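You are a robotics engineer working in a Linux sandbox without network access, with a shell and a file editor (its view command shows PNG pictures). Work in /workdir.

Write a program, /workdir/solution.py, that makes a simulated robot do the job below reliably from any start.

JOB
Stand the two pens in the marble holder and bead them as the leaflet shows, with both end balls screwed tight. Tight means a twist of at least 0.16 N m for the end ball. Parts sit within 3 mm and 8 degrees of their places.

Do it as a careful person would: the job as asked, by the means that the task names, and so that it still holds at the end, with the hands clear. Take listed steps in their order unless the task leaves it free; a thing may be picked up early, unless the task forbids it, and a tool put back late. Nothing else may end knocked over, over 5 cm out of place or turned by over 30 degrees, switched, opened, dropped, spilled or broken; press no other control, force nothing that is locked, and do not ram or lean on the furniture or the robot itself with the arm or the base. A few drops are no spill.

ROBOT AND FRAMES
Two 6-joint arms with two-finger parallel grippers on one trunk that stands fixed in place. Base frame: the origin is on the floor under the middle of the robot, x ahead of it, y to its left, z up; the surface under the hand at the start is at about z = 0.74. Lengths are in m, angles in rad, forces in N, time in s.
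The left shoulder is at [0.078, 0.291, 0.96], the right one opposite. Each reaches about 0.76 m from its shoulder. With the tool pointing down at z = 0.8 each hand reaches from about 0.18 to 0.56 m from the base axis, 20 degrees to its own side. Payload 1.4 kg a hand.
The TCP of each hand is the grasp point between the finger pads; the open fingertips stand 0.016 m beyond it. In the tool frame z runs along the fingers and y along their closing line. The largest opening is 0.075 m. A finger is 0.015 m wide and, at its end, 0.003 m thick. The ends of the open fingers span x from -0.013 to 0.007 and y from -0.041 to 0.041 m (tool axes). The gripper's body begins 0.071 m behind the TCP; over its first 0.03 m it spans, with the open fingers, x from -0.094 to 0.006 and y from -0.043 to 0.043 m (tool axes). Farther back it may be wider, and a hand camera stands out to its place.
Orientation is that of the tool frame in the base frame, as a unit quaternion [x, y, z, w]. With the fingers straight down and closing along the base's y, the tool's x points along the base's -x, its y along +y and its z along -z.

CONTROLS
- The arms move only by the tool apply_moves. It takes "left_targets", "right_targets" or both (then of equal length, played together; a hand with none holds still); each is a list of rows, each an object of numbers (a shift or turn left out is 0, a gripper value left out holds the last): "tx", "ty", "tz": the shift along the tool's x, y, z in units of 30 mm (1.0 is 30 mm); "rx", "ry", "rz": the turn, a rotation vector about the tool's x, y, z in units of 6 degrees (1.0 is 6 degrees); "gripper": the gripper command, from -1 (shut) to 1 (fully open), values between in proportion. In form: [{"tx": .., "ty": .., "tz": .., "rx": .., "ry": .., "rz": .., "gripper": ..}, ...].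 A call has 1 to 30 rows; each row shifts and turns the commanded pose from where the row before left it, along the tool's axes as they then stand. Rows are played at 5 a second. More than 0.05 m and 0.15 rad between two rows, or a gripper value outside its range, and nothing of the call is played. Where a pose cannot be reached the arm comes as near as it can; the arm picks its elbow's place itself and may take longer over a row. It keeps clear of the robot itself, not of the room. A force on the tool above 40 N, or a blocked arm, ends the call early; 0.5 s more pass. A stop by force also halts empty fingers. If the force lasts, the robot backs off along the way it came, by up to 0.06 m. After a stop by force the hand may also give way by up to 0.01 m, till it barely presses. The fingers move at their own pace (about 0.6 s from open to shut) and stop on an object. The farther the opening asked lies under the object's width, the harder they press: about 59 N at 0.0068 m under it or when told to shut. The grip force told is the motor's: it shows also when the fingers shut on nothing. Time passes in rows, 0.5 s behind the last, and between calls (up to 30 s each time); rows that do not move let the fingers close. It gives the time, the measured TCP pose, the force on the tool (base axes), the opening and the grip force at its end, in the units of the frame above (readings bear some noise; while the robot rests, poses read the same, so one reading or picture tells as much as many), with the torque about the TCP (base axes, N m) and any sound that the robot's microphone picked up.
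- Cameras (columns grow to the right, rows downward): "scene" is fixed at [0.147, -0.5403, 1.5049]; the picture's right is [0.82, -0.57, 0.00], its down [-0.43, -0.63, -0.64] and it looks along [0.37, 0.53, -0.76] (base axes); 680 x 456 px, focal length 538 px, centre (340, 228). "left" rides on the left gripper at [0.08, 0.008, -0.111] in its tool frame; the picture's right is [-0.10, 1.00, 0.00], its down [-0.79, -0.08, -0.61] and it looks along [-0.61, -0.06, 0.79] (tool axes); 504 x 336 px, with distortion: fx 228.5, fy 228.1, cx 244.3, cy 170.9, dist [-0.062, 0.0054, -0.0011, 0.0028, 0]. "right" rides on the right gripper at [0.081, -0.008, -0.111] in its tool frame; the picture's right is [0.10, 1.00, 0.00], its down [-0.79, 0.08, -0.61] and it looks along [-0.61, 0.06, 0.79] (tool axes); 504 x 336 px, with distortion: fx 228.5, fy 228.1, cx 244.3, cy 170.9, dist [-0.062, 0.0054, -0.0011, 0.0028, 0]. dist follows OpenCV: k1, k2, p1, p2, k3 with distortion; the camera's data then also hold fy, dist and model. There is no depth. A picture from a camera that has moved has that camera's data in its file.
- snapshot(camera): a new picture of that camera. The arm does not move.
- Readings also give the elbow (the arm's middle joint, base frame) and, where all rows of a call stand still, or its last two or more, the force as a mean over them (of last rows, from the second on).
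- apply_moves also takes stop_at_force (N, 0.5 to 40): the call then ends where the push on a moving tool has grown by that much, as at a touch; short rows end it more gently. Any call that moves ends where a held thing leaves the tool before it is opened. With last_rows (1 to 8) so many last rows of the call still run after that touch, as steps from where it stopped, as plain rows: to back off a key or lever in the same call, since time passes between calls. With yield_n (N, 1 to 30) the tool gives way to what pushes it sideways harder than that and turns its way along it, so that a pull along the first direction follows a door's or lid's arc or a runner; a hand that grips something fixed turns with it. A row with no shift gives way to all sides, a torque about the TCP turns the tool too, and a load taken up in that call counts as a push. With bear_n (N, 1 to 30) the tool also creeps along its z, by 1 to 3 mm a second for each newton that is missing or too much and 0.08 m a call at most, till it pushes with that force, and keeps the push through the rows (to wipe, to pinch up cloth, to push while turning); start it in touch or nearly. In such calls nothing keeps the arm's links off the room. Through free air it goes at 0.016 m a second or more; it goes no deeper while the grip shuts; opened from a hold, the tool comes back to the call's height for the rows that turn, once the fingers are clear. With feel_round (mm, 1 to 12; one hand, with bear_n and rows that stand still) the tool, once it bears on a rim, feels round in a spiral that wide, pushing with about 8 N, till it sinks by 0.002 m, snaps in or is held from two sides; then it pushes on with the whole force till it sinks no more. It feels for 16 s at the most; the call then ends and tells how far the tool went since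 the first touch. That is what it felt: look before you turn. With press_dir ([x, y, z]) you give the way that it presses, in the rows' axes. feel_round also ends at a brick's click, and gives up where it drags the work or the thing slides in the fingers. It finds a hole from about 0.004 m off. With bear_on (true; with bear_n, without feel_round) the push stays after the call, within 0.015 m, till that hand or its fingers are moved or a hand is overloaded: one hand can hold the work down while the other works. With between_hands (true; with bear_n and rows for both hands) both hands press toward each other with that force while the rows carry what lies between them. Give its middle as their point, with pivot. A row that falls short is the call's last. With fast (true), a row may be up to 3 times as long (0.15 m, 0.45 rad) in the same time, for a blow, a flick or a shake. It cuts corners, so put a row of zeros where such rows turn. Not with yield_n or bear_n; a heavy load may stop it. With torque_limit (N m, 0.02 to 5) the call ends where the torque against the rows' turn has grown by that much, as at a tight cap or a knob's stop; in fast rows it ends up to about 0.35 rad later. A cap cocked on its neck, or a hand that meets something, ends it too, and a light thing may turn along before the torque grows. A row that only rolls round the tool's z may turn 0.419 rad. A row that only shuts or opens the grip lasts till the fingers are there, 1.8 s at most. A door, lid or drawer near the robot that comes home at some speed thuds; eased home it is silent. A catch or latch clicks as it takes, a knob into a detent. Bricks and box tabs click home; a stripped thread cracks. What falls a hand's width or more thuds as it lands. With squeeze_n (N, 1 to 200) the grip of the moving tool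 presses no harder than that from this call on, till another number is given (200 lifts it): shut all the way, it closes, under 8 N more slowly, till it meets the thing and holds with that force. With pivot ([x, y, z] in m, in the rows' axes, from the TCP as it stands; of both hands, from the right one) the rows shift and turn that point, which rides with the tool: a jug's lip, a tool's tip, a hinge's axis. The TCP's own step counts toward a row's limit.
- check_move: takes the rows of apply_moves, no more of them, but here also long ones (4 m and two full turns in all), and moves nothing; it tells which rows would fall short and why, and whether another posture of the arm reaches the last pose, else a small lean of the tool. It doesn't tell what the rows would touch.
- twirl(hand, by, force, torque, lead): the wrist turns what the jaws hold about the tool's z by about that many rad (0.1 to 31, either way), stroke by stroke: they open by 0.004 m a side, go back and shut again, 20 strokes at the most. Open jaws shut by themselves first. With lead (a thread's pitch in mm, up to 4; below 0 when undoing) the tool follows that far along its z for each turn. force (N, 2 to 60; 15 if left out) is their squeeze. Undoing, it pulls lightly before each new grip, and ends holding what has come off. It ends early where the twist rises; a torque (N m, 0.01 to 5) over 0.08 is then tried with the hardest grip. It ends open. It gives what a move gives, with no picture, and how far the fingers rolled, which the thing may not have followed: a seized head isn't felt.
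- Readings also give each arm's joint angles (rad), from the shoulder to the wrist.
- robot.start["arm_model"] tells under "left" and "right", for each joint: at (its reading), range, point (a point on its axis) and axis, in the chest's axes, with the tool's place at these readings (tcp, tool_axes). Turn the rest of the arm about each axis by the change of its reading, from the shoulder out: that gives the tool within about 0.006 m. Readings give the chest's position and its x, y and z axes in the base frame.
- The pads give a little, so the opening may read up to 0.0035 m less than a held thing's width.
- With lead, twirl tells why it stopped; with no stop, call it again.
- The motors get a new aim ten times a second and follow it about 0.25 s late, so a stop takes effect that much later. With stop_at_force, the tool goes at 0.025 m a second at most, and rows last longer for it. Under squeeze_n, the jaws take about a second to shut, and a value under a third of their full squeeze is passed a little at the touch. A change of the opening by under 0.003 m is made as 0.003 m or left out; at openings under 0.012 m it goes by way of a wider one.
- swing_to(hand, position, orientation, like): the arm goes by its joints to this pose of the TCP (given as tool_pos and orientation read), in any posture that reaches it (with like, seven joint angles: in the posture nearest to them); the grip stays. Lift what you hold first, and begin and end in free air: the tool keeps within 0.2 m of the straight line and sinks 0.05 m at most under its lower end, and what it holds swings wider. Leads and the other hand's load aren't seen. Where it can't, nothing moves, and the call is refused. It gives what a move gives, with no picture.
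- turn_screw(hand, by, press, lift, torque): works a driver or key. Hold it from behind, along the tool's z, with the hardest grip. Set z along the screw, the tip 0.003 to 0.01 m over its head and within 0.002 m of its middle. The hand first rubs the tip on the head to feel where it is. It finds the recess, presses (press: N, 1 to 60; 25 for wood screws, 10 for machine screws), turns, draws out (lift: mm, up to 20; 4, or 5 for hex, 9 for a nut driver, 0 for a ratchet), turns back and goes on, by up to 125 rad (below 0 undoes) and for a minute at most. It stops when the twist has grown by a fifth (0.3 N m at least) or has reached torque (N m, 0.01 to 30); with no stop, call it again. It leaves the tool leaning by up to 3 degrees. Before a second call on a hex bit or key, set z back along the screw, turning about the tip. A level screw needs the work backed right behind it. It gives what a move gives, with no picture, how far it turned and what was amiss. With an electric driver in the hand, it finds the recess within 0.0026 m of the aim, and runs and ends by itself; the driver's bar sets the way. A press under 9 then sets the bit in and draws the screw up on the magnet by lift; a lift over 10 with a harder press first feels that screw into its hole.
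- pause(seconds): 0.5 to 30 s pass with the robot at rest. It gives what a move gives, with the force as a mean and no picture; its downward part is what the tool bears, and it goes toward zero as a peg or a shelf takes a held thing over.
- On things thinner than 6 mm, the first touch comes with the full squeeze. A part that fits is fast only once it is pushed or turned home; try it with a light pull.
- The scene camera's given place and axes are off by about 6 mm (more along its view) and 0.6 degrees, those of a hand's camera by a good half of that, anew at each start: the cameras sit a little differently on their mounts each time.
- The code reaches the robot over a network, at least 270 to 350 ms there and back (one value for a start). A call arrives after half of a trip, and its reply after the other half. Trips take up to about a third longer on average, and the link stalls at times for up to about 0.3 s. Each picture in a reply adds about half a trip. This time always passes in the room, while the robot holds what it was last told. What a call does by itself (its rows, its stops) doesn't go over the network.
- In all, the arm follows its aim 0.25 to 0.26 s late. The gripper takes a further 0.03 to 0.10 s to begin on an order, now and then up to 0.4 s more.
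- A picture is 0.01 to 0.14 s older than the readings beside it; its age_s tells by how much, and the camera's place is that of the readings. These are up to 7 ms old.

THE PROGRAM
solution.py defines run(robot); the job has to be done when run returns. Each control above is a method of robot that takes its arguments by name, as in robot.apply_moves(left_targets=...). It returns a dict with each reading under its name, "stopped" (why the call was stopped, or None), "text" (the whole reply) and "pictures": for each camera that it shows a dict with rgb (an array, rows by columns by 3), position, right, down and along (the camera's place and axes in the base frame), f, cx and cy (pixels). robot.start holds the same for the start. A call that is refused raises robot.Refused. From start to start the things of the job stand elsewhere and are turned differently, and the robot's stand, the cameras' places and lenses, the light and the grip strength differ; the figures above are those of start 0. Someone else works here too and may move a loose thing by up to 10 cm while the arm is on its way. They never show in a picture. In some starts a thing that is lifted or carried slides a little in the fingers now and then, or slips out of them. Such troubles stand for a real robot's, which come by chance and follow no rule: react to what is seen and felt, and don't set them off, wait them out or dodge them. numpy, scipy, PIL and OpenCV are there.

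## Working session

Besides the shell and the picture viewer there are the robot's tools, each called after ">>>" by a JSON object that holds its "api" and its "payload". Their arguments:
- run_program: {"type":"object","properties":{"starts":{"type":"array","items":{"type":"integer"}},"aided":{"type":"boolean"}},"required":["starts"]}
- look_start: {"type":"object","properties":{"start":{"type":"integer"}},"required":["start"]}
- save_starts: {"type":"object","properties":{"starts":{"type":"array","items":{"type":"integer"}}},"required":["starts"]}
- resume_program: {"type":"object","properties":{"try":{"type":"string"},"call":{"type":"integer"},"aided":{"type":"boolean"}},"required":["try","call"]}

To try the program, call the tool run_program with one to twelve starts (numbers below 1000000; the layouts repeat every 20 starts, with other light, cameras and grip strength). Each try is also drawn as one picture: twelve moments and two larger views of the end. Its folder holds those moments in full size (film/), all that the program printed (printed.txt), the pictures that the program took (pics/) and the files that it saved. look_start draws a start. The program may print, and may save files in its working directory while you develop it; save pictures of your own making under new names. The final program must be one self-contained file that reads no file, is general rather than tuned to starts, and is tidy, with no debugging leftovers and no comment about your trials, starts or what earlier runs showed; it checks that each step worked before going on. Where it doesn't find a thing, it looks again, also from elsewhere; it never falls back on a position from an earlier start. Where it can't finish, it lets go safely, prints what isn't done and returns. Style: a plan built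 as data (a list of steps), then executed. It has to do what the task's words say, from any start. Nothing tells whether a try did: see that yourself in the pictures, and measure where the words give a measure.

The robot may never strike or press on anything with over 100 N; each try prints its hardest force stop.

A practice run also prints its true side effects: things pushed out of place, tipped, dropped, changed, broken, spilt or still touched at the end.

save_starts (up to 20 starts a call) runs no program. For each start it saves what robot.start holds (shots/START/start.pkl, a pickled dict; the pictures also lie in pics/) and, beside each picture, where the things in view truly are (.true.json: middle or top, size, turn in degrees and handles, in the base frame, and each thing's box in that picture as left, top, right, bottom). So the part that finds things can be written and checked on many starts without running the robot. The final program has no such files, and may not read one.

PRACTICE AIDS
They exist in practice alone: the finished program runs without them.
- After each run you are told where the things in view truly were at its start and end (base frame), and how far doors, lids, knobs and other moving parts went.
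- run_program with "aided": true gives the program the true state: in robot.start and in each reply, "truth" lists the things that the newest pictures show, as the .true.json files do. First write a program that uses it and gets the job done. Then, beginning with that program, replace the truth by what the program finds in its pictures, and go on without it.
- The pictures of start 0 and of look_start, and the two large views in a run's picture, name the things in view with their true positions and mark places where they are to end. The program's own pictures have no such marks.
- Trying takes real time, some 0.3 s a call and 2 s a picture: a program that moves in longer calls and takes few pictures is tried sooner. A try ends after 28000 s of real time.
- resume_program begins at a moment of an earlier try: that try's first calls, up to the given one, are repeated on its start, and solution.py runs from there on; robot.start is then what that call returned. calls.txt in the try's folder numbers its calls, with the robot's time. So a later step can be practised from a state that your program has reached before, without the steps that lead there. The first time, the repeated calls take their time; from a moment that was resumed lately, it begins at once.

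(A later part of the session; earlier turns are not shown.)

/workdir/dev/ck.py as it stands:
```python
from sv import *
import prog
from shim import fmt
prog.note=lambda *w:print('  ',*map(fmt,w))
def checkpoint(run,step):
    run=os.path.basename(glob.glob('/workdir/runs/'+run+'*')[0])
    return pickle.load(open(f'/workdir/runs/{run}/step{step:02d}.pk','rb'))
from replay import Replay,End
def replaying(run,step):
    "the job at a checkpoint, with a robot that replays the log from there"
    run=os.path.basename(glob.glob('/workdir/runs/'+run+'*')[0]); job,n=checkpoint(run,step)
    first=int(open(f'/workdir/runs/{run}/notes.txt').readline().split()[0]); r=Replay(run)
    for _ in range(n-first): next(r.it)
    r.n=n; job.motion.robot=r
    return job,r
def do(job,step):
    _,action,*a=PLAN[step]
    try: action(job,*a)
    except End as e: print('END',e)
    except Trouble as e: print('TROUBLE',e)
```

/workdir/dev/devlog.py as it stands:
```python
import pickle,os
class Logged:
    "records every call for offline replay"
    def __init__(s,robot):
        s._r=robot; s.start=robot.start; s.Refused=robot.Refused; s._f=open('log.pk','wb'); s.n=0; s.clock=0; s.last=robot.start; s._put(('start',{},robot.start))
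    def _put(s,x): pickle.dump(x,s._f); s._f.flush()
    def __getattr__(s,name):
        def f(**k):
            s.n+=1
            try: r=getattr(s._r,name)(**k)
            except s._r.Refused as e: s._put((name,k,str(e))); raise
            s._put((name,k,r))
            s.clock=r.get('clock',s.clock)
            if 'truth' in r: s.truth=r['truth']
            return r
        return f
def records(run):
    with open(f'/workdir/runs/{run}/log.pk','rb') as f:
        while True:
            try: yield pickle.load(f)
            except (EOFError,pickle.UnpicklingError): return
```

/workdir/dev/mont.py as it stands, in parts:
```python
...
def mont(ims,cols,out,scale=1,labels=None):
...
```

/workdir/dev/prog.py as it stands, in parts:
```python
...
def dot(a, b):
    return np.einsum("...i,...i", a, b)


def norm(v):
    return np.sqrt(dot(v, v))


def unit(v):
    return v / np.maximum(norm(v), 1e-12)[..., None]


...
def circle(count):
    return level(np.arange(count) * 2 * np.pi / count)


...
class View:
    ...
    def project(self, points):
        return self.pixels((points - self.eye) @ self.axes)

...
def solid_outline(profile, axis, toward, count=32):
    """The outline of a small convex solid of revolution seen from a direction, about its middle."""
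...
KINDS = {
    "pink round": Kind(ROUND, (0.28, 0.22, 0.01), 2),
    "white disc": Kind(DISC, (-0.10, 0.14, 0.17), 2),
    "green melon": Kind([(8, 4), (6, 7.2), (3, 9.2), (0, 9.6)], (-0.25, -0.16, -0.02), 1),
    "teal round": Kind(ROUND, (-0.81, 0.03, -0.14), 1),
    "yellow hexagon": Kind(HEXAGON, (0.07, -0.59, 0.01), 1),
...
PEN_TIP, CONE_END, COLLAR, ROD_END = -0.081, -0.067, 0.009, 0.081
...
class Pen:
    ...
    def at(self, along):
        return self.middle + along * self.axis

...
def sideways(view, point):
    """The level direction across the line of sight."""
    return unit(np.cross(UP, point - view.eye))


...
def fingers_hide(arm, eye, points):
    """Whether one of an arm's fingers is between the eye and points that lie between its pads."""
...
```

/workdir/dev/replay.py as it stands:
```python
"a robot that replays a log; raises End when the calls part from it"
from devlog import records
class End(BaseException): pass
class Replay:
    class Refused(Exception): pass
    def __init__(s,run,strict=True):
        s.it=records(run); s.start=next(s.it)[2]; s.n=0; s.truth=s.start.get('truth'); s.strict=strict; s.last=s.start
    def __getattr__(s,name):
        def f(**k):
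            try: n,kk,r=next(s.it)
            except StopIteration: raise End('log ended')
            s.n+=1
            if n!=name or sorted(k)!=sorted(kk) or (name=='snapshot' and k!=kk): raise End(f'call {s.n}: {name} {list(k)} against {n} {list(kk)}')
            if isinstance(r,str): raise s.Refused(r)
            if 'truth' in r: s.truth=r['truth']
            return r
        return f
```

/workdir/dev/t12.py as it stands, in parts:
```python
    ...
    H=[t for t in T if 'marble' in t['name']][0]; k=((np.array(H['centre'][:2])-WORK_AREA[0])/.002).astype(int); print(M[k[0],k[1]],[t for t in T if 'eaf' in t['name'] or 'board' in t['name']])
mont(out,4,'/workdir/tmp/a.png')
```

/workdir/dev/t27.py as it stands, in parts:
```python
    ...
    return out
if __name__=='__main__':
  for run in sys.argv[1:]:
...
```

```bash
cd /workdir; cat runs/041_start9/notes.txt | cut -c1-130
```

```text
392 0 CHECKPOINT 11 cpu 0
392 0 STEP thread purple orange hexagon
399 732 examined orange hexagon [0.397 -0.09 0.748] [0 0 1] 0.146 2
411 750 picked orange hexagon left [0.3 0 11.4] 18.1
411 750 watched 0.33 0 -59.9 4
416 758 bead orange hexagon left 1 0.68 0.562 [0.7 -0.8 1.2]
416 758 rod left 1.98 0.54
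416 758 bead orange hexagon right 0.594 0.603 1 [0.8 -0.7 1.4]
416 758 rod right -0.984 0.492
416 758 line up [1.1 1.3 -1.2]
419 760 bead orange hexagon left 1 0.686 0.688 [0.7 -0.8 1.2]
419 760 rod left 1.97 0.559
419 760 bead orange hexagon right 0.594 0.596 1 [1 -0.5 0.3]
419 760 rod right -0.0384 0.489
419 760 line up [-0.5 1.2 0.8]
420 762 before [-0.3 0.3 -4.7]
421 764 lowered 21.3 [-4.4 2.7 -0.9] [0 0.1 -7.7]
424 765 bead orange hexagon left 1 0.685 0.656 [0.7 -1 1.3]
424 765 rod left 0.828 0.524
424 765 bead orange hexagon right 0.594 0.606 1 [1.9 -0.8 0.2]
424 765 rod right -1.66 0.494
424 765 line up [0.2 -1.5 -0.2]
430 772 before [0.3 -0.4 -5.5]
431 773 lowered 21.1 [-2.3 2 -0.6] [0.3 0.1 -7.9]
435 776 bead orange hexagon left 1 0.68 0.594 [0.7 -1 1.3]
435 776 rod left 0.163 0.533
435 776 bead orange hexagon right 0.594 0.61 1 [2.5 -0.9 -0.5]
435 776 rod right -1.06 0.484
435 776 line up [-0.89 0.622 0.685]
441 783 before [0.8 -0.6 -4.9]
442 785 lowered 0.348 [1.6 -0.7 0.7] [-1 0.6 -28.7]
446 789 bead orange hexagon right 1 0.547 1 [1.3 -0.6 0.1]
446 789 CHECKPOINT 12 cpu 2
446 789 STEP thread gold end ball
452 802 examined end ball [0.456 0.065 0.75] [0 0 1] 0.0282 2
466 825 picked end ball left [-0.2 -0 8.8] 13.8
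466 825 watched 0.331 0 -90.3 1
472 835 bead end ball left 1 0.667 0.656 [0.155 0.773 -0.891]
472 835 rod left 0.492 0.538
472 835 bead end ball right 0.469 0.632 0.933 [1.7 -1.4 -2.4]
472 835 rod right -0.245 0.526
472 835 line up [1.5 2.5 -0.9]
476 838 bead end ball left 1 0.653 0.719 [0.215 0.705 -0.827]
476 838 rod left 1.84 0.536
476 838 bead end ball right 0.469 0.639 1 [1.5 -1.2 -1.9]
476 838 rod right 0 0.527
476 838 line up [0.295 0.801 0.303]
477 840 before [-0.4 -0.2 -4.9]
478 842 lowered 10.1 [-3.7 2.3 0.4] [-0.8 -0.8 -5.9]
479 842 bead end ball right 0.438 0.65 1 [1.8 -1.9 -1.6]
479 842 bead pink round right 1 0.552 0.844 [0.157 -0.232 0.355]
479 842 ball 4.94 [1.1 2.8 7.1]
482 843 bead end ball left 1 0.651 0.5 [0.22 0.663 -0.766]
482 843 rod left 0.924 0.545
482 843 bead end ball right 0.469 0.615 0.929 [1.3 -1.5 -0.3]
482 843 rod right -0.0648 0.531
482 843 line up [-0.9 -0.6 1.2]
483 845 before [0 0.2 -4.3]
484 847 lowered 8.33 [-3 1.3 -1.4] [0.4 0.6 -7.7]
485 847 bead end ball right 0.438 0.585 1 [0.2 -0.6 1.1]
485 847 bead pink round right 1 0.549 0.812 [-0.291 0.354 0.356]
485 847 ball 5.95 [1.4 3.7 5.3]
489 849 bead end ball left 1 0.566 0.625 [0.534 0.105 -0.151]
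489 849 rod left 2.13 0.542
489 849 bead end ball right 0.469 0.634 1 [0.7 0.3 -3.7]
489 849 rod right -0.415 0.526
489 849 line up [-0.5 -1.9 -0.1]
493 852 bead end ball left 1 0.544 0.562 [0.124 0.291 -0.345]
493 852 rod left 1.55 0.547
493 852 bead end ball right 0.469 0.643 1 [1.6 -0.9 -3.3]
493 852 rod right -0.475 0.531
493 852 line up [0.2 1.2 -0.3]
495 855 before [-0.3 0.3 -5]
496 857 lowered 3.62 [-4.1 2.5 -0.6] [0.1 -0.7 -12.4]
497 857 bead end ball right 0.438 0.594 0.714 [1.3 -1.1 -2.5]
497 857 bead pink round right 1 0.535 0.812 [0.9 -1.1 0.4]
497 857 ball -2.3 [1.6 0.4 0.6]
501 861 bead end ball right 1 0.609 1 [1.2 -1.1 -1.9]
501 861 CHECKPOINT 13 cpu 5
501 861 STEP tighten gold
505 870 track [1.4 1.1 1.1] 0.528
507 873 bead end ball left 1 0.728 1 [0.4 1.2 -0.7]
509 877 bead end ball left 1 0.663 1 [1.6 1.1 0.2]
511 880 bead end ball left 1 0.592 1 [0.169 -0.926 -0.099]
511 880 ball at [367.3 81.3 913.5] [0.7 1.5 0]
515 889 barrel -1.04 0.472
517 893 holding 10.1 [-0.2 0.2 3.5]
522 903 bead end ball left 1 0.671 1 [-1.1 3.2 -1.7]
524 906 bead end ball left 1 0.593 0.969 [-0.5 1.4 0]
524 906 ball at [365.4 85.1 914] [-1.9 3.8 0.4]
531 933 stroke 0 0.121 0.00611 14.1 14.1 [-5.6 1.1 1.5] 0.03
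536 950 stroke 0.361 0.0316 0.00611 14.2 14.1 [1.5 -2.6 2.7] -0.01
542 967 stroke 0.722 0.109 0.00611 14.9 14.5 [-3.7 1.3 3.4] 0.06
547 984 stroke 1.08 0.07 0.00611 13.8 13.8 [-4.9 0.9 1] -0.04
552 1001 stroke 1.44 0.0104 0.00611 14.5 14.2 [2.5 -4.1 4.2] 0.03
559 1020 stroke 1.81 0.0364 0.00611 0 0 [-2.3 1.3 -1.6] 0.01
560 1022 PRINT Trouble: the left hand missed the gold pen's end ball
560 1022 PRINT Not done: screw the gold pen's end ball tight; set an end ball on the purple pen; screw the purple pen's end b
562 1030 END cpu 7
```

```bash
cd /workdir/dev; cat > t33.py <<'E'
import sys,numpy as np,glob,os
from devlog import records
run=os.path.basename(glob.glob('/workdir/runs/'+sys.argv[1]+'*')[0]); a,b=int(sys.argv[2]),int(sys.argv[3]); side=sys.argv[4]
first=int(open(f'/workdir/runs/{run}/notes.txt').readline().split()[0])
for i,(n,k,r) in enumerate(records(run)):
    if a<=i+first<=b and n!='snapshot' and not isinstance(r,str):
        rows=k.get('left_targets') or k.get('right_targets') or []
        t=r.get('truth',[]); ball=[x for x in t if x['name']=='end ball' and (x['centre'][2]>0.8 or x['centre'][2]<0.7)]
        pens=[x for x in t if x['name']=='beadable pen']; p=min(pens,key=lambda p:np.hypot(*(np.array(p['centre'])-ball[0]['centre'])[:2])) if ball and pens else None
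        print(i+first,'LR'['right_targets' in k],len(rows),'G%.1f'%rows[0]['gripper'] if rows and 'gripper' in rows[0] else '',r['clock'],r[side+'_tool_pos'],r[side+'_wrist_force'],r[side+'_wrist_torque'][2],r[side+'_gripper_width'],[(x['centre'],x['yaw'],x['tilt']) for x in ball],p and (p['centre'],p['yaw'],p['tilt']))
E
python3 t33.py 041 494 560 left | tr -d ',' | sed 's/0\.\([0-9]\{3\}\)/\1/g' | cut -c1-150
```

```text
494 L 1  854.4 [3717 0748 9338] [1.0 0.8 1.3] 0.01 0138 [([374 077 921] 163.0 25)] ([373 075 827] 2.0 0)
495 L 1  855.4 [372 0743 9329] [0.0 0.0 0.7] 0.0 0138 [([374 077 0.92] 163.0 25)] ([373 075 827] 2.0 0)
496 L 2  857.0 [3723 0732 9256] [-4.1 2.5 -0.6] -0.04 0138 [([375 076 913] 163.0 25)] ([373 074 827] 3.0 2)
498 L 1 G-0.4 858.7 [3723 0734 9253] [0.9 0.2 1.0] 0.03 0236 [([375 077 912] 161.0 34)] ([373 074 827] 3.0 1)
499 L 3  860.3 [372 0723 9392] [0.2 1.5 -0.5] 0.0 0236 [([375 077 912] 161.0 34)] ([373 074 827] 3.0 1)
500 L 1  861.4 [3726 0738 9544] [-3.0 2.6 -2.8] 0.01 0236 [([375 077 912] 161.0 34)] ([373 074 827] 3.0 1)
502 R 17  866.2 [3728 0737 9557] [0.7 -1.5 -1.1] 0.02 0236 [([375 077 912] 161.0 34)] ([373 074 827] 3.0 1)
503 L 6  868.2 [4619 0699 9259] [5.4 -1.4 0.8] -0.04 0236 [([375 077 912] 161.0 34)] ([373 074 827] 3.0 1)
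504 L 1 G1.0 869.6 [4624 0704 9253] [-2.3 1.0 -1.0] -0.01 075 [([375 077 912] 161.0 34)] ([373 074 827] 3.0 1)
506 L 8  873.0 [3721 0714 9517] [3.4 -2.4 1.5] -0.04 075 [([375 077 912] 161.0 34)] ([373 074 827] 3.0 1)
508 L 11  876.6 [3716 074 954] [4.4 -2.6 0.2] -0.04 075 [([375 077 912] 161.0 34)] ([373 074 827] 3.0 1)
510 L 11  880.2 [3743 0739 9526] [0.0 0.6 -0.9] -0.02 075 [([375 077 912] 161.0 34)] ([373 074 827] 3.0 1)
512 R 20  885.7 [3745 0739 9527] [0.2 -0.2 0.3] -0.04 075 [([375 077 912] 161.0 34)] ([373 074 827] 3.0 1)
513 R 1 G-0.3 887.1 [3744 0739 9528] [-0.3 -0.2 0.1] 0.0 075 [([375 077 912] 161.0 34)] ([373 074 827] 3.0 1)
514 R 5  889.0 [3745 0739 9528] [0.8 0.0 -0.6] -0.01 075 [([375 077 912] 161.0 34)] ([373 074 827] 3.0 1)
516 R 4  891.2 [3744 0737 9528] [0.9 -1.2 0.1] 0.01 075 [([375 077 912] 161.0 34)] ([373 074 827] 3.0 1)
517 R 1 G-1.0 892.6 [3744 0737 9528] [0.9 -0.6 1.1] 0.0 075 [([372 079 912] 165.0 37)] ([373 075 827] 3.0 0)
518 L 1 G-0.3 893.8 [3743 0736 9527] [-0.1 0.5 0.1] 0.0 0271 [([372 079 912] 165.0 37)] ([373 075 827] 3.0 0)
519 L 22  899.1 [3723 074 9539] [-1.5 2.3 -1.5] 0.01 0271 [([372 079 912] 166.0 37)] ([373 075 827] 3.0 0)
521 L 11  902.6 [3719 0721 9517] [-2.7 2.8 -1.8] -0.01 0271 [([372 079 912] 166.0 37)] ([373 075 827] 3.0 0)
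523 L 11  906.2 [3715 0767 9522] [0.6 -0.8 0.1] -0.01 0271 [([372 079 912] 166.0 37)] ([373 075 827] 3.0 0)
525 L 4  908.8 [3716 0772 9275] [3.7 -1.6 2.2] -0.04 0271 [([371 079 912] 166.0 37)] ([373 075 827] 3.0 0)
526 L 30  915.7 [3708 0783 9253] [4.8 -4.4 -0.7] 0.05 0271 [([371 079 912] 166.0 37)] ([373 075 827] 3.0 0)
527 L 4  917.3 [3703 0787 9247] [3.5 -2.1 0.6] 0.01 0271 [([371 079 912] 166.0 38)] ([373 075 827] 3.0 0)
528 L 21  922.3 [3726 0768 9259] [-3.7 2.6 -1.6] -0.05 0271 [([371 079 912] 167.0 38)] ([373 075 827] 3.0 0)
529 L 1 G-1.0 923.9 [3732 0752 9278] [5.0 -2.9 4.0] -0.01 0141 [([372 078 913] 160.0 24)] ([373 075 827] 4.0 0)
530 L 30  931.0 [3715 0724 9265] [-3.7 4.1 1.0] -0.02 0141 [([374 074 913] 42.0 21)] ([372 075 827] 4.0 1)
531 L 4  932.6 [3714 0722 9265] [-5.6 1.1 1.5] 0.12 0141 [([374 074 913] 30.0 21)] ([372 075 827] 4.0 1)
532 L 1 G-0.3 934.3 [3718 0709 9274] [-2.5 1.0 -1.7] -0.04 0271 [([374 074 912] 33.0 23)] ([372 075 827] 4.0 1)
533 L 21  939.3 [3723 0762 9269] [4.1 -2.2 0.5] -0.05 0271 [([375 075 912] 53.0 22)] ([373 075 827] 4.0 0)
534 L 1 G-1.0 941.1 [3727 0756 928] [4.7 -3.8 1.8] 0.04 0142 [([369 077 912] 87.0 30)] ([373 075 827] 4.0 0)
535 L 30  948.0 [3718 0728 9268] [-3.9 2.0 0.5] 0.03 0141 [([374 078 912] -30.0 30)] ([372 075 827] 4.0 1)
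536 L 4  949.6 [3715 0725 9271] [1.5 -2.6 2.7] 0.04 0141 [([375 078 912] -42.0 29)] ([372 075 827] 4.0 1)
537 L 1 G-0.3 951.3 [3717 0717 9276] [-2.3 1.8 -0.6] 0.0 0271 [([376 077 912] -45.0 34)] ([372 075 827] 4.0 1)
538 L 21  956.3 [3712 0761 9267] [-3.5 1.3 -1.6] -0.03 0271 [([376 077 912] -46.0 35)] ([373 075 827] 4.0 0)
539 L 1  957.3 [3717 0764 9266] [-0.8 0.7 -0.7] 0.0 0271 [([376 077 912] -46.0 35)] ([373 075 827] 4.0 0)
540 L 1 G-1.0 959.0 [3722 0759 9276] [0.2 -0.2 3.6] -0.04 0149 [([371 0.08 912] -13.0 35)] ([373 075 827] 4.0 0)
541 L 30  965.8 [3726 0724 9274] [3.4 -5.7 8.8] 0.09 0146 [([375 075 912] -133.0 30)] ([372 075 827] 4.0 1)
542 L 4  967.4 [3719 0722 9268] [-3.7 1.3 3.4] 0.11 0145 [([375 074 912] -147.0 29)] ([372 076 827] 4.0 1)
543 L 1 G-0.3 969.1 [3723 0713 9275] [-3.1 1.8 -1.1] -0.03 0265 [([375 074 912] -147.0 29)] ([372 075 827] 4.0 1)
544 L 21  974.2 [372 0765 9251] [1.4 -2.1 1.4] -0.01 0265 [([375 076 912] -131.0 27)] ([373 075 827] 4.0 0)
545 L 1 G-1.0 975.8 [3732 0753 9269] [3.5 -2.1 2.3] 0.06 0138 [([368 076 913] -87.0 32)] ([372 075 827] 4.0 0)
546 L 30  982.6 [3715 0729 9255] [2.7 -4.0 4.8] 0.05 0138 [([374 079 912] 156.0 33)] ([372 075 827] 4.0 0)
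547 L 4  984.3 [371 073 9254] [-4.9 0.9 1.0] 0.07 0138 [([374 079 912] 143.0 33)] ([372 075 827] 4.0 0)
548 L 1 G-0.3 985.3 [3696 0759 9248] [-1.5 0.7 -0.2] 0.06 0267 [([375 079 912] 142.0 33)] ([372 075 827] 4.0 0)
549 L 21  990.3 [3715 0768 9255] [2.2 -2.1 1.4] -0.01 0267 [([375 078 912] 141.0 33)] ([373 075 827] 4.0 0)
550 L 1 G-1.0 992.4 [3724 0759 9281] [4.8 -2.5 4.2] -0.01 0145 [([371 079 912] 168.0 28)] ([372 075 827] 4.0 0)
551 L 30  999.2 [3727 0727 9272] [2.9 -3.9 5.9] 0.08 0143 [([374 076 912] 49.0 23)] ([372 075 827] 4.0 0)
552 L 4  1000.9 [372 0726 9273] [2.5 -4.1 4.2] 0.02 0142 [([374 076 912] 35.0 22)] ([372 075 827] 4.0 0)
553 L 1 G-0.3 1002.5 [3719 0715 9279] [0.2 0.2 1.7] 0.0 0272 [([374 075 912] 34.0 21)] ([372 075 827] 4.0 0)
554 L 21  1007.7 [3711 0768 9257] [-2.6 1.7 -1.9] 0.02 0272 [([375 076 912] 41.0 23)] ([372 075 827] 4.0 0)
555 L 1  1008.7 [3711 0767 9258] [-0.4 0.2 -0.3] -0.02 0272 [([375 076 912] 41.0 23)] ([373 075 827] 4.0 0)
556 L 1  1009.9 [3721 0764 9258] [5.1 -3.3 2.3] -0.04 0272 [([375 076 912] 41.0 23)] ([373 075 827] 4.0 0)
557 L 1 G-1.0 1011.9 [3737 0741 9263] [5.7 -2.8 1.5] 0.04 0.0 [([322 692 015] 40.0 117)] ([372 075 827] 4.0 0)
558 L 30  1018.7 [3727 0765 9237] [4.1 -2.4 0.4] 0.06 0.0 [([321 0.9 007] -27.0 73)] ([373 075 827] 4.0 0)
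559 L 4  1020.4 [3733 0765 9238] [-2.3 1.3 -1.6] 0.04 0.0 [([321 0.9 007] -27.0 73)] ([372 075 827] 4.0 0)
560 L 1 G-0.3 1021.6 [3823 0717 9243] [4.7 -3.0 1.1] 0.05 0268 [([321 0.9 007] -27.0 73)] ([372 076 827] 4.0 1)
```

```bash
cd /workdir/dev; python3 t33.py 041 460 494 left | tr -d ',' | sed 's/0\.\([0-9]\{3\}\)/\1/g' | cut -c1-150 | grep -v '\[\] None'; cat > t34.py <<'E'
from ck import *
import prog
crops=[];labs=[]
def crop(view,centre,pts,lab,S=7,w=26,h=52):
    c=view.project(centre); M=np.array([[-S,0,S*(w+c[0])],[0,-S,S*(h*.55+c[1])]],np.float32)
    im=cv2.warpAffine(view.rgb[...,::-1],M,(2*w*S,2*h*S),flags=cv2.INTER_CUBIC)
    for P,col in pts:
        for p in view.project(P): cv2.circle(im,tuple((16*(M@[*p,1])).astype(int).tolist()),16,col,-1,cv2.LINE_AA,4)
    crops.append(im); labs.append(lab)
def watch(job,r,sel):
    fb,fl=prog.fit_bead,prog.fit_lean; st={}
    def b(view,name,middle,axis,search,hand=None):
        f=fb(view,name,middle,axis,search,hand); st['b']=None
        if f is not None and hand:
            P=solid_outline(KINDS[name].profile,axis,unit(view.eye-middle))[0]; hid=fingers_hide(hand,view.eye,middle+P); st['b']=[(f+P[~hid],(0,255,0)),(f+P[hid],(0,0,255)),(f[None],(255,255,0))]; st['f']=f
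        return f
    def l(view,pen,along,screens,reach):
        keep={}; fo=prog.fit_outline
        def o(views,outline,*a): x=fo(views,outline,*a); keep['p']=outline(x[0],None)[0]; return x
        prog.fit_outline=o; x=fl(view,pen,along,screens,reach); prog.fit_outline=fo
        if st.get('b') and view.arm.name in sel:
            T=[t for t in r.truth if t['centre'][2]>.82 and norm((np.array(t['centre'])-[*st['f'][:2],0])[:2])<.025]; T.sort(key=lambda t:-t['centre'][2]); d=np.array(T[0]['centre'])-T[1]['centre']
            crop(view,st['f'],st['b']+[(keep['p'],(0,255,255))],'%d est %.1f true %.1f'%(r.n,1e3*(dot(pen.at(ROD_END)-st['f'],sideways(view,st['f']))+x[0]),-1e3*dot(d,sideways(view,st['f']))))
        return x
    prog.fit_bead,prog.fit_lean=b,l; return fb,fl
if __name__=='__main__':
    prog.note=lambda *w:None
    for a in sys.argv[2:]:
        run,step=a.split(':'); job,r=replaying(run,int(step)); o=watch(job,r,sys.argv[1]); do(job,int(step)); prog.fit_bead,prog.fit_lean=o
    print(labs); mont(crops[:10],5,'/workdir/tmp/a.png',1,labs[:10])
E
python3 t34.py right 041:11 041:12
```

```text
466 L 3  825.4 [4614 0575 8244] [0.1 -0.2 -1.3] 0.01 0138 [([462 058 809] 154.0 0)] ([373 075 827] 2.0 0)
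467 L 9  828.4 [3715 0727 9576] [4.1 -1.3 0.5] -0.03 0138 [([374 075 943] 164.0 1)] ([373 075 827] 2.0 0)
468 R 17  832.6 [3714 0728 9575] [1.8 -1.1 -0.1] 0.0 0138 [([374 075 943] 163.0 1)] ([373 075 827] 2.0 0)
469 L 3  834.1 [3696 0729 9393] [3.9 -1.7 1.0] 0.0 0138 [([372 076 925] 163.0 0)] ([373 075 827] 2.0 0)
470 L 1  835.1 [3698 0731 9388] [-0.7 0.3 0.8] -0.02 0138 [([372 076 925] 163.0 0)] ([373 075 827] 2.0 0)
473 L 1  837.1 [3728 0756 9372] [-2.6 0.8 -0.5] 0.01 0138 [([374 077 923] 164.0 1)] ([373 075 827] 2.0 0)
474 L 1  838.1 [3723 0758 9376] [3.7 -2.8 0.3] 0.03 0138 [([373 077 923] 164.0 1)] ([373 075 827] 2.0 0)
477 L 1  840.1 [3722 0764 933] [2.5 -2.4 1.4] 0.05 0138 [([373 078 919] 164.0 1)] ([373 075 827] 2.0 0)
478 L 2  841.6 [3718 0757 932] [-3.7 2.3 0.4] 0.01 0138 [([374 078 918] 163.0 4)] ([373 075 827] 2.0 0)
480 L 1  843.1 [3727 0766 9366] [-5.6 4.3 -1.5] -0.05 0138 [([374 078 923] 163.0 4)] ([373 075 827] 2.0 0)
483 L 1  845.2 [3718 0762 9335] [0.7 -0.7 0.9] -0.04 0138 [([374 078 919] 163.0 4)] ([373 075 827] 2.0 0)
484 L 3  846.6 [3722 0765 9302] [-3.0 1.3 -1.4] 0.02 0138 [([375 079 917] 163.0 25)] ([374 075 827] 2.0 1)
486 L 1  848.1 [3733 0753 9376] [4.7 -2.4 0.4] -0.03 0138 [([376 078 924] 163.0 25)] ([373 075 827] 2.0 0)
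487 L 1  849.2 [3729 0758 938] [2.2 -1.8 -0.2] 0.02 0138 [([375 078 925] 163.0 25)] ([373 075 827] 2.0 0)
490 L 1  851.3 [3708 0746 9378] [0.3 1.5 -0.3] 0.01 0138 [([373 077 925] 163.0 25)] ([373 075 827] 2.0 0)
491 L 1  852.3 [3722 0744 9382] [-3.2 2.0 -1.9] 0.01 0138 [([374 077 925] 163.0 25)] ([373 075 827] 2.0 0)
494 L 1  854.4 [3717 0748 9338] [1.0 0.8 1.3] 0.01 0138 [([374 077 921] 163.0 25)] ([373 075 827] 2.0 0)
['416 est -0.5 true -1.8', '419 est 1.0 true -1.3', '424 est -0.8 true -3.0', '435 est 1.1 true -0.8', '472 est 1.1 true -0.6', '476 est 0.5 true -0.8', '482 est 0.1 true -1.0', '489 est -1.3 true -2.4', '493 est 0.9 true -0.0']
```

View /workdir/tmp/a.png

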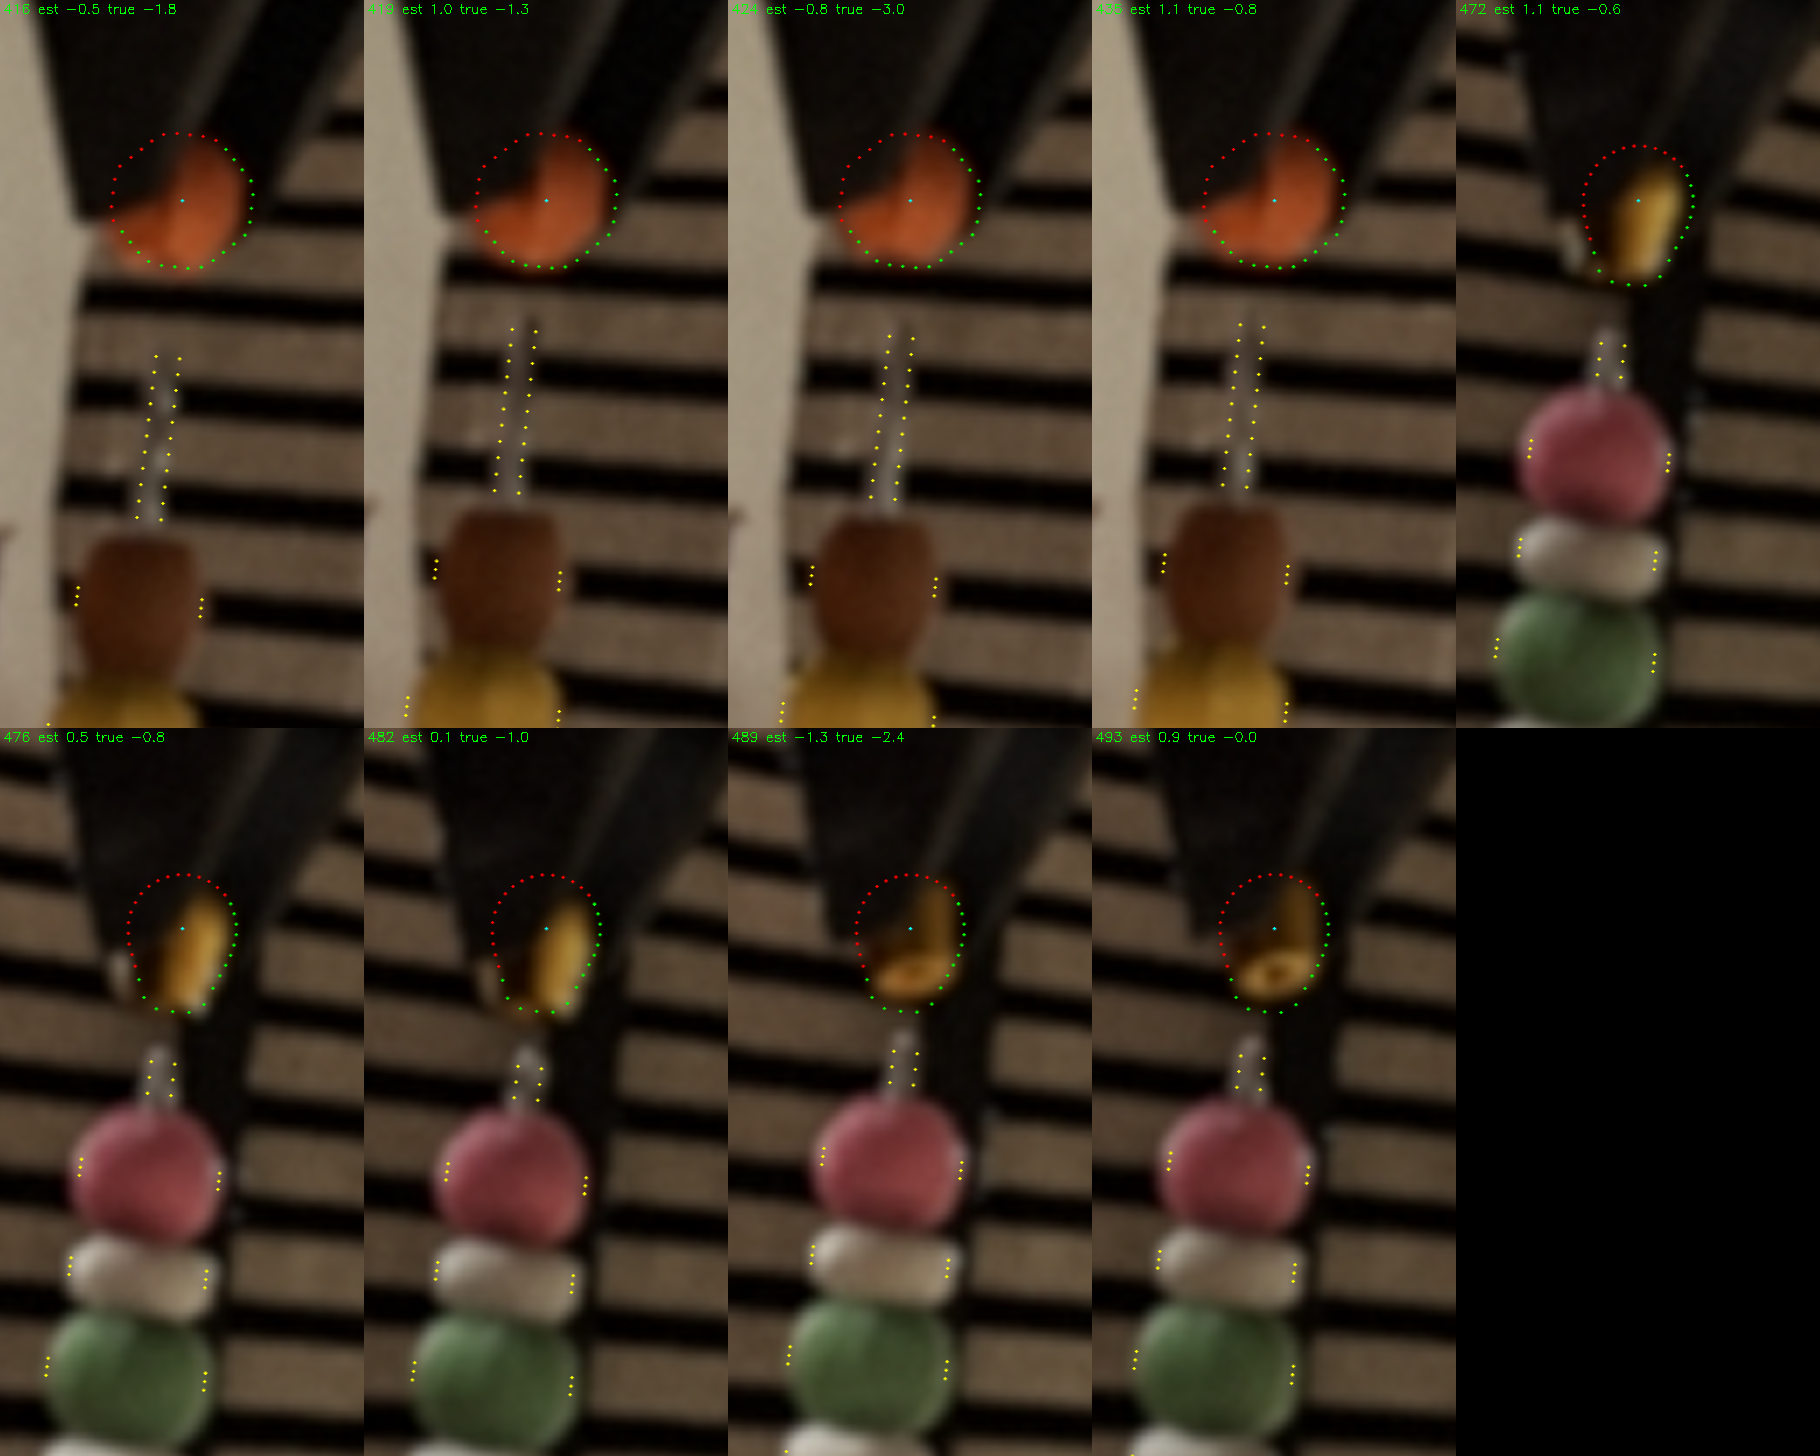

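```bash
cd /workdir; cat > solution.py <<'E'
import numpy as np
from scipy.spatial.transform import Rotation as R
def run(robot):
    S={'r':robot.start}; out=open('notes.txt','w')
    M=R.from_quat(S['r']['left_orientation']).inv()
    def call(**k): S['r']=robot.apply_moves(**k); return S['r']
    def mv(v,n=1,**k):
        d=M.apply(np.array(v)/1000)/0.03/n
        return call(left_targets=[dict(tx=d[0],ty=d[1],tz=d[2])]*n,**k)
    def state():
        t=S['r']['truth']; b=[x for x in t if x['name']=='end ball' and x['centre'][2]>.85][0]
        top=max([x for x in t if x['name']=='round bead' and x['centre'][1]>.05],key=lambda x:x['centre'][2])
        return (np.array(b['centre'])-top['centre'])*1e3-[0,0,26.5],b['tilt']
    def place(off):
        for _ in range(6):
            e=np.array(off)-state()[0]
            if np.abs(e).max()<.7: break
            mv(e*.8)
    call(left_targets=[dict(gripper=-1)],squeeze_n=200)
    down=M.apply([0,0,-1.]).tolist()
    for mode,off in (('bear1',2.5),('bear1',-2.5),('stop4',2.5),('bear3',2.5),('stop7',2.5),('stop7',-2.5),('stop7',3.5),('plain',2.5),('bear1',0),('bear1',1),('bear1',-1)):
        place([0,off,3.5]); a=state(); z=S['r']['left_tool_pos'][2]; t0=S['r']['clock']
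        if mode[:4]=='bear': call(left_targets=[{}]*4,bear_n=int(mode[4]),press_dir=down)
        elif mode=='plain': mv([0,0,-9],3)
        else: mv([0,0,-11],3,stop_at_force=int(mode[4]))
        print(mode,a,state(),'sank %.1f'%(1e3*(z-S['r']['left_tool_pos'][2])),S['r']['left_wrist_force'],bool(S['r']['stopped']),'%.1f'%(S['r']['clock']-t0),file=out,flush=True)
        mv([0,0,4-state()[0][2]+2],2)
E
```

```text
(no output)
```

>>> {"api": "resume_program", "payload": {"try": "041_start9", "call": 477, "aided": true}}

```text
start 9: the program ran to its end; ended at 913 s after 62 calls; force stops 0; side effects: pn end1 is still touched; picture: runs/042_start9/film.png
truly, at the start (base frame, m): marble pen holder middle [0.381, 0.04, 0.768], turned -77.0 degrees; beadable pen middle [0.238, -0.005, 0.758], turned -175.0 degrees; round bead middle [0.331, -0.297, 0.748], turned -131.0 degrees; disc bead middle [0.325, 0.218, 0.759], turned -90.0 degrees; melon bead middle [0.194, -0.133, 0.748], turned -151.0 degrees; disc bead middle [0.264, -0.163, 0.759], turned -90.0 degrees; round bead middle [0.36, 0.27, 0.748], turned -108.0 degrees; beadable pen middle [0.291, -0.001, 0.758], turned 5.0 degrees; round bead middle [0.438, 0.184, 0.758], turned -54.0 degrees; hexagon bead middle [0.195, -0.047, 0.748], turned -151.0 degrees; barrel bead middle [0.221, 0.138, 0.748], turned -94.0 degrees; hexagon bead middle [0.402, -0.096, 0.748], turned 161.0 degrees; end ball middle [0.424, 0.259, 0.749], turned -52.0 degrees; end ball middle [0.462, 0.058, 0.749], turned 151.0 degrees; pen rest middle [0.262, 0.026, 0.747], turned -86.0 degrees; spare bead middle [0.265, 0.162, 0.763], turned -90.0 degrees
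truly, at the end (base frame, m): marble pen holder middle [0.381, 0.04, 0.768], turned -77.0 degrees; beadable pen middle [0.373, 0.075, 0.827], turned 1.0 degrees; round bead middle [0.374, 0.074, 0.892], turned -11.0 degrees; disc bead middle [0.373, 0.074, 0.856], turned -12.0 degrees; melon bead middle [0.374, 0.074, 0.868], turned -92.0 degrees; disc bead middle [0.374, 0.074, 0.88], turned -40.0 degrees; round bead middle [0.374, 0.075, 0.844], turned -38.0 degrees; beadable pen middle [0.387, 0.005, 0.827], turned -19.0 degrees; round bead middle [0.387, 0.006, 0.844], turned 26.0 degrees; hexagon bead middle [0.386, 0.006, 0.86], turned -81.0 degrees; barrel bead middle [0.386, 0.006, 0.876], turned -3.0 degrees; hexagon bead middle [0.385, 0.006, 0.892], turned -143.0 degrees; end ball middle [0.424, 0.259, 0.749], turned -52.0 degrees; end ball middle [0.374, 0.073, 0.923], turned 164.0 degrees; pen rest middle [0.265, 0.026, 0.747], turned -85.0 degrees; spare bead middle [0.265, 0.162, 0.763], turned -90.0 degrees
```

```bash
cd /workdir; cat runs/042_start9/notes.txt | sed 's/array//g'
```

```text
bear1 (([0. , 3. , 3.5]), 1) (([-1. ,  3. ,  2.5]), 1) sank 1.3 [0.6, -0.2, 0.9] False 1.7
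bear1 (([ 0. , -3. ,  3.5]), 1) (([ 0. , -3. ,  1.5]), 1) sank 1.0 [0.6, -0.2, 1.8] False 1.6
stop4 (([0. , 3. , 3.5]), 1) (([0. , 3. , 1.5]), 1) sank 2.0 [-2.2, -0.3, -0.9] True 1.3
bear3 (([0. , 3. , 3.5]), 1) (([ 1. ,  2. , -0.5]), 1) sank 4.2 [0.9, 0.4, 0.6] False 1.7
stop7 (([0. , 3. , 3.5]), 1) (([ 0. ,  2. , -1.5]), 1) sank 5.0 [-3.6, 2.6, -0.3] True 1.7
stop7 (([ 0. , -3. ,  3.5]), 1) (([ 0. , -3. , -0.5]), 1) sank 4.3 [-4.1, 2.9, -0.8] True 1.6
stop7 (([1. , 4. , 3.5]), 1) (([ 0. ,  5. , -1.5]), 1) sank 4.8 [-3.9, 2.3, -0.9] True 1.6
plain (([0. , 2. , 3.5]), 1) (([ 0. ,  0. , -4.5]), 1) sank 7.9 [0.2, 0.1, 1.1] False 1.4
bear1 (([ 1. , -1. ,  4.5]), 1) (([ 0. , -1. ,  2.5]), 1) sank 1.7 [-0.2, 0.4, 0.9] False 1.6
bear1 (([0. , 1. , 3.5]), 1) (([0. , 2. , 2.5]), 1) sank 1.1 [1.9, -1.6, 0.3] False 1.6
bear1 (([ 0. , -1. ,  3.5]), 1) (([-1. , -1. ,  1.5]), 1) sank 1.2 [3.5, -0.9, 2.0] False 1.6
```

```bash
cd /workdir; cat > dev/xb2.py <<'E'
import numpy as np
from scipy.spatial.transform import Rotation as R
class X:
    def __init__(s,robot): s.robot=robot; s.r=robot.start; s.out=open('notes.txt','w')
    def call(s,**k): s.r=s.robot.apply_moves(**k); return s.r
    def M(s): return R.from_quat(s.r['left_orientation']).inv()
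    def mv(s,v,n=1,**k):
        d=s.M().apply(np.array(v)/1000)/0.03/n
        return s.call(left_targets=[dict(tx=d[0],ty=d[1],tz=d[2])]*n,**k)
    def rot(s,v):
        n=int(np.linalg.norm(v)/5)+1; d=s.M().apply(v)/6/n
        return s.call(left_targets=[dict(rx=d[0],ry=d[1],rz=d[2])]*n,pivot=[0,0,0.011])
    def grip(s,w,f=200): s.call(left_targets=[dict(gripper=2*w/75-1)],squeeze_n=f)
    def state(s):
        t=s.r['truth']; b=[x for x in t if x['name']=='end ball' and x['centre'][1]<.2][0]
        top=max([x for x in t if x['name']=='round bead' and x['centre'][1]>.05],key=lambda x:x['centre'][2])
        return (np.array(b['centre'])-top['centre'])*1e3-[0,0,25.5],b['tilt'],b['yaw'],top['centre'],top['tilt']
    def say(s,tag): print(tag,*s.state(),s.r['left_wrist_force'],s.r['left_gripper_width'],bool(s.r['stopped']),file=s.out,flush=True)
    def place(s,off):
        for _ in range(6):
            e=np.array(off)-s.state()[0]
            if np.abs(e).max()<.7: break
            s.mv(e*.8)
    def on(s,off=(0,0)):
        for _ in range(4):
            s.place([*off,4]); s.mv([0,0,-12],3,stop_at_force=7); s.say('down')
            if s.state()[0][2]<-3: return
            s.mv([0,0,5])
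E
cat > solution.py <<'E'
import sys; sys.path[:0]=['/workdir/dev']
from xb2 import *
def run(robot):
    x=X(robot); x.grip(0)
    x.on(); x.grip(24); x.say('released'); x.mv([0,0,0]); x.grip(0,25); x.say('regrip'); x.grip(0); x.mv([0,0,10],2); x.say('lifted')
    for tilt in(8,7):
        x.rot([tilt,0,0]); x.say('tilted'); x.on((0,-1)); x.grip(24); x.say('released'); x.grip(0,25); x.say('regrip'); x.rot([0,0,-50]); x.say('turned');x.grip(24); x.say('released'); x.rot([0,0,50]); x.grip(0,25); x.grip(0); x.mv([0,0,10],2); x.say('lifted')
        if x.state()[0][2]<0: break
E
```

```text
(no output)
```

>>> {"api": "resume_program", "payload": {"try": "041_start9", "call": 477, "aided": true}}

```text
start 9: the program crashed; ended at 863 s after 19 calls; force stops 0; side effects: none; picture: runs/043_start9/film.png
truly, at the start (base frame, m): marble pen holder middle [0.381, 0.04, 0.768], turned -77.0 degrees; beadable pen middle [0.238, -0.005, 0.758], turned -175.0 degrees; round bead middle [0.331, -0.297, 0.748], turned -131.0 degrees; disc bead middle [0.325, 0.218, 0.759], turned -90.0 degrees; melon bead middle [0.194, -0.133, 0.748], turned -151.0 degrees; disc bead middle [0.264, -0.163, 0.759], turned -90.0 degrees; round bead middle [0.36, 0.27, 0.748], turned -108.0 degrees; beadable pen middle [0.291, -0.001, 0.758], turned 5.0 degrees; round bead middle [0.438, 0.184, 0.758], turned -54.0 degrees; hexagon bead middle [0.195, -0.047, 0.748], turned -151.0 degrees; barrel bead middle [0.221, 0.138, 0.748], turned -94.0 degrees; hexagon bead middle [0.402, -0.096, 0.748], turned 161.0 degrees; end ball middle [0.424, 0.259, 0.749], turned -52.0 degrees; end ball middle [0.462, 0.058, 0.749], turned 151.0 degrees; pen rest middle [0.262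, 0.026, 0.747], turned -86.0 degrees; spare bead middle [0.265, 0.162, 0.763], turned -90.0 degrees
truly, at the end (base frame, m): marble pen holder middle [0.381, 0.04, 0.768], turned -77.0 degrees; beadable pen middle [0.347, -0.02, 0.75], turned 25.0 degrees; round bead middle [0.358, -0.087, 0.754], turned 24.0 degrees; disc bead middle [0.352, -0.05, 0.751], turned 13.0 degrees; melon bead middle [0.354, -0.062, 0.752], turned 8.0 degrees; disc bead middle [0.357, -0.074, 0.753], turned 9.0 degrees; round bead middle [0.35, -0.038, 0.75], turned 12.0 degrees; beadable pen middle [0.389, 0.004, 0.827], turned -11.0 degrees; round bead middle [0.39, 0.004, 0.844], turned 46.0 degrees; hexagon bead middle [0.39, 0.003, 0.86], turned -24.0 degrees; barrel bead middle [0.39, 0.002, 0.876], turned 46.0 degrees; hexagon bead middle [0.391, 0.002, 0.892], turned -123.0 degrees; end ball middle [0.424, 0.259, 0.749], turned -52.0 degrees; end ball middle [0.362, -0.104, 0.755], turned -164.0 degrees; pen rest middle [0.265, 0.026, 0.747], turned -85.0 degrees; spare bead middle [0.265, 0.162, 0.763], turned -90.0 degrees
Traceback (most recent call last):
  File "solution.py", line 7, in run
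    x.rot([tilt,0,0]); x.say('tilted'); x.on((0,-1)); x.grip(24); x.say('released'); x.grip(0,25); x.say('regrip'); x.rot([0,0,-50]); x.say('turned');x.grip(24); x.say('released'); x.rot([0,0,50]); x.grip(0,25); x.grip(0); x.mv([0,0,10],2); x.say('lifted')
                                                                  ~~~~~^^^^^^^^^^^^
  File "/workdir/dev/xb2.py", line 18, in say
    def say(s,tag): print(tag,*s.state(),s.r['left_wrist_force'],s.r['left_gripper_width'],bool(s.r['stopped']),file=s.out,flush=True)
                               ~~~~~~~^^
  File "/workdir/dev/xb2.py", line 16, in state
    top=max([x for x in t if x['name']=='round bead' and x['centre'][1]>.05],key=lambda x:x['centre'][2])
ValueError: max() iterable argument is empty
```

```bash
cd /workdir; cat runs/043_start9/notes.txt | sed 's/array//g'
```

```text
down [ 0.   0.  -5.5] 1 164.0 [0.372, 0.076, 0.892] 1 [1.6, -0.8, 1.1] 0.0134 True
released [-1.   0.  -5.5] 1 164.0 [0.373, 0.076, 0.892] 1 [-2.0, 0.7, -1.1] 0.0244 False
regrip [-1.   0.  -5.5] 0 164.0 [0.373, 0.076, 0.892] 0 [0.1, -0.1, -0.3] 0.0138 False
lifted [ 0.  -1.  -4.5] 0 164.0 [0.373, 0.076, 0.9] 0 [-0.9, 0.4, -3.3] 0.0134 False
tilted [-1.  -1.  -5.5] 2 163.0 [0.373, 0.071, 0.903] 2 [-3.1, 2.7, -2.2] 0.0134 False
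down [ 0.  -1.  -4.5] 3 163.0 [0.372, 0.074, 0.943] 3 [-5.0, 3.0, -2.1] 0.0134 True
```

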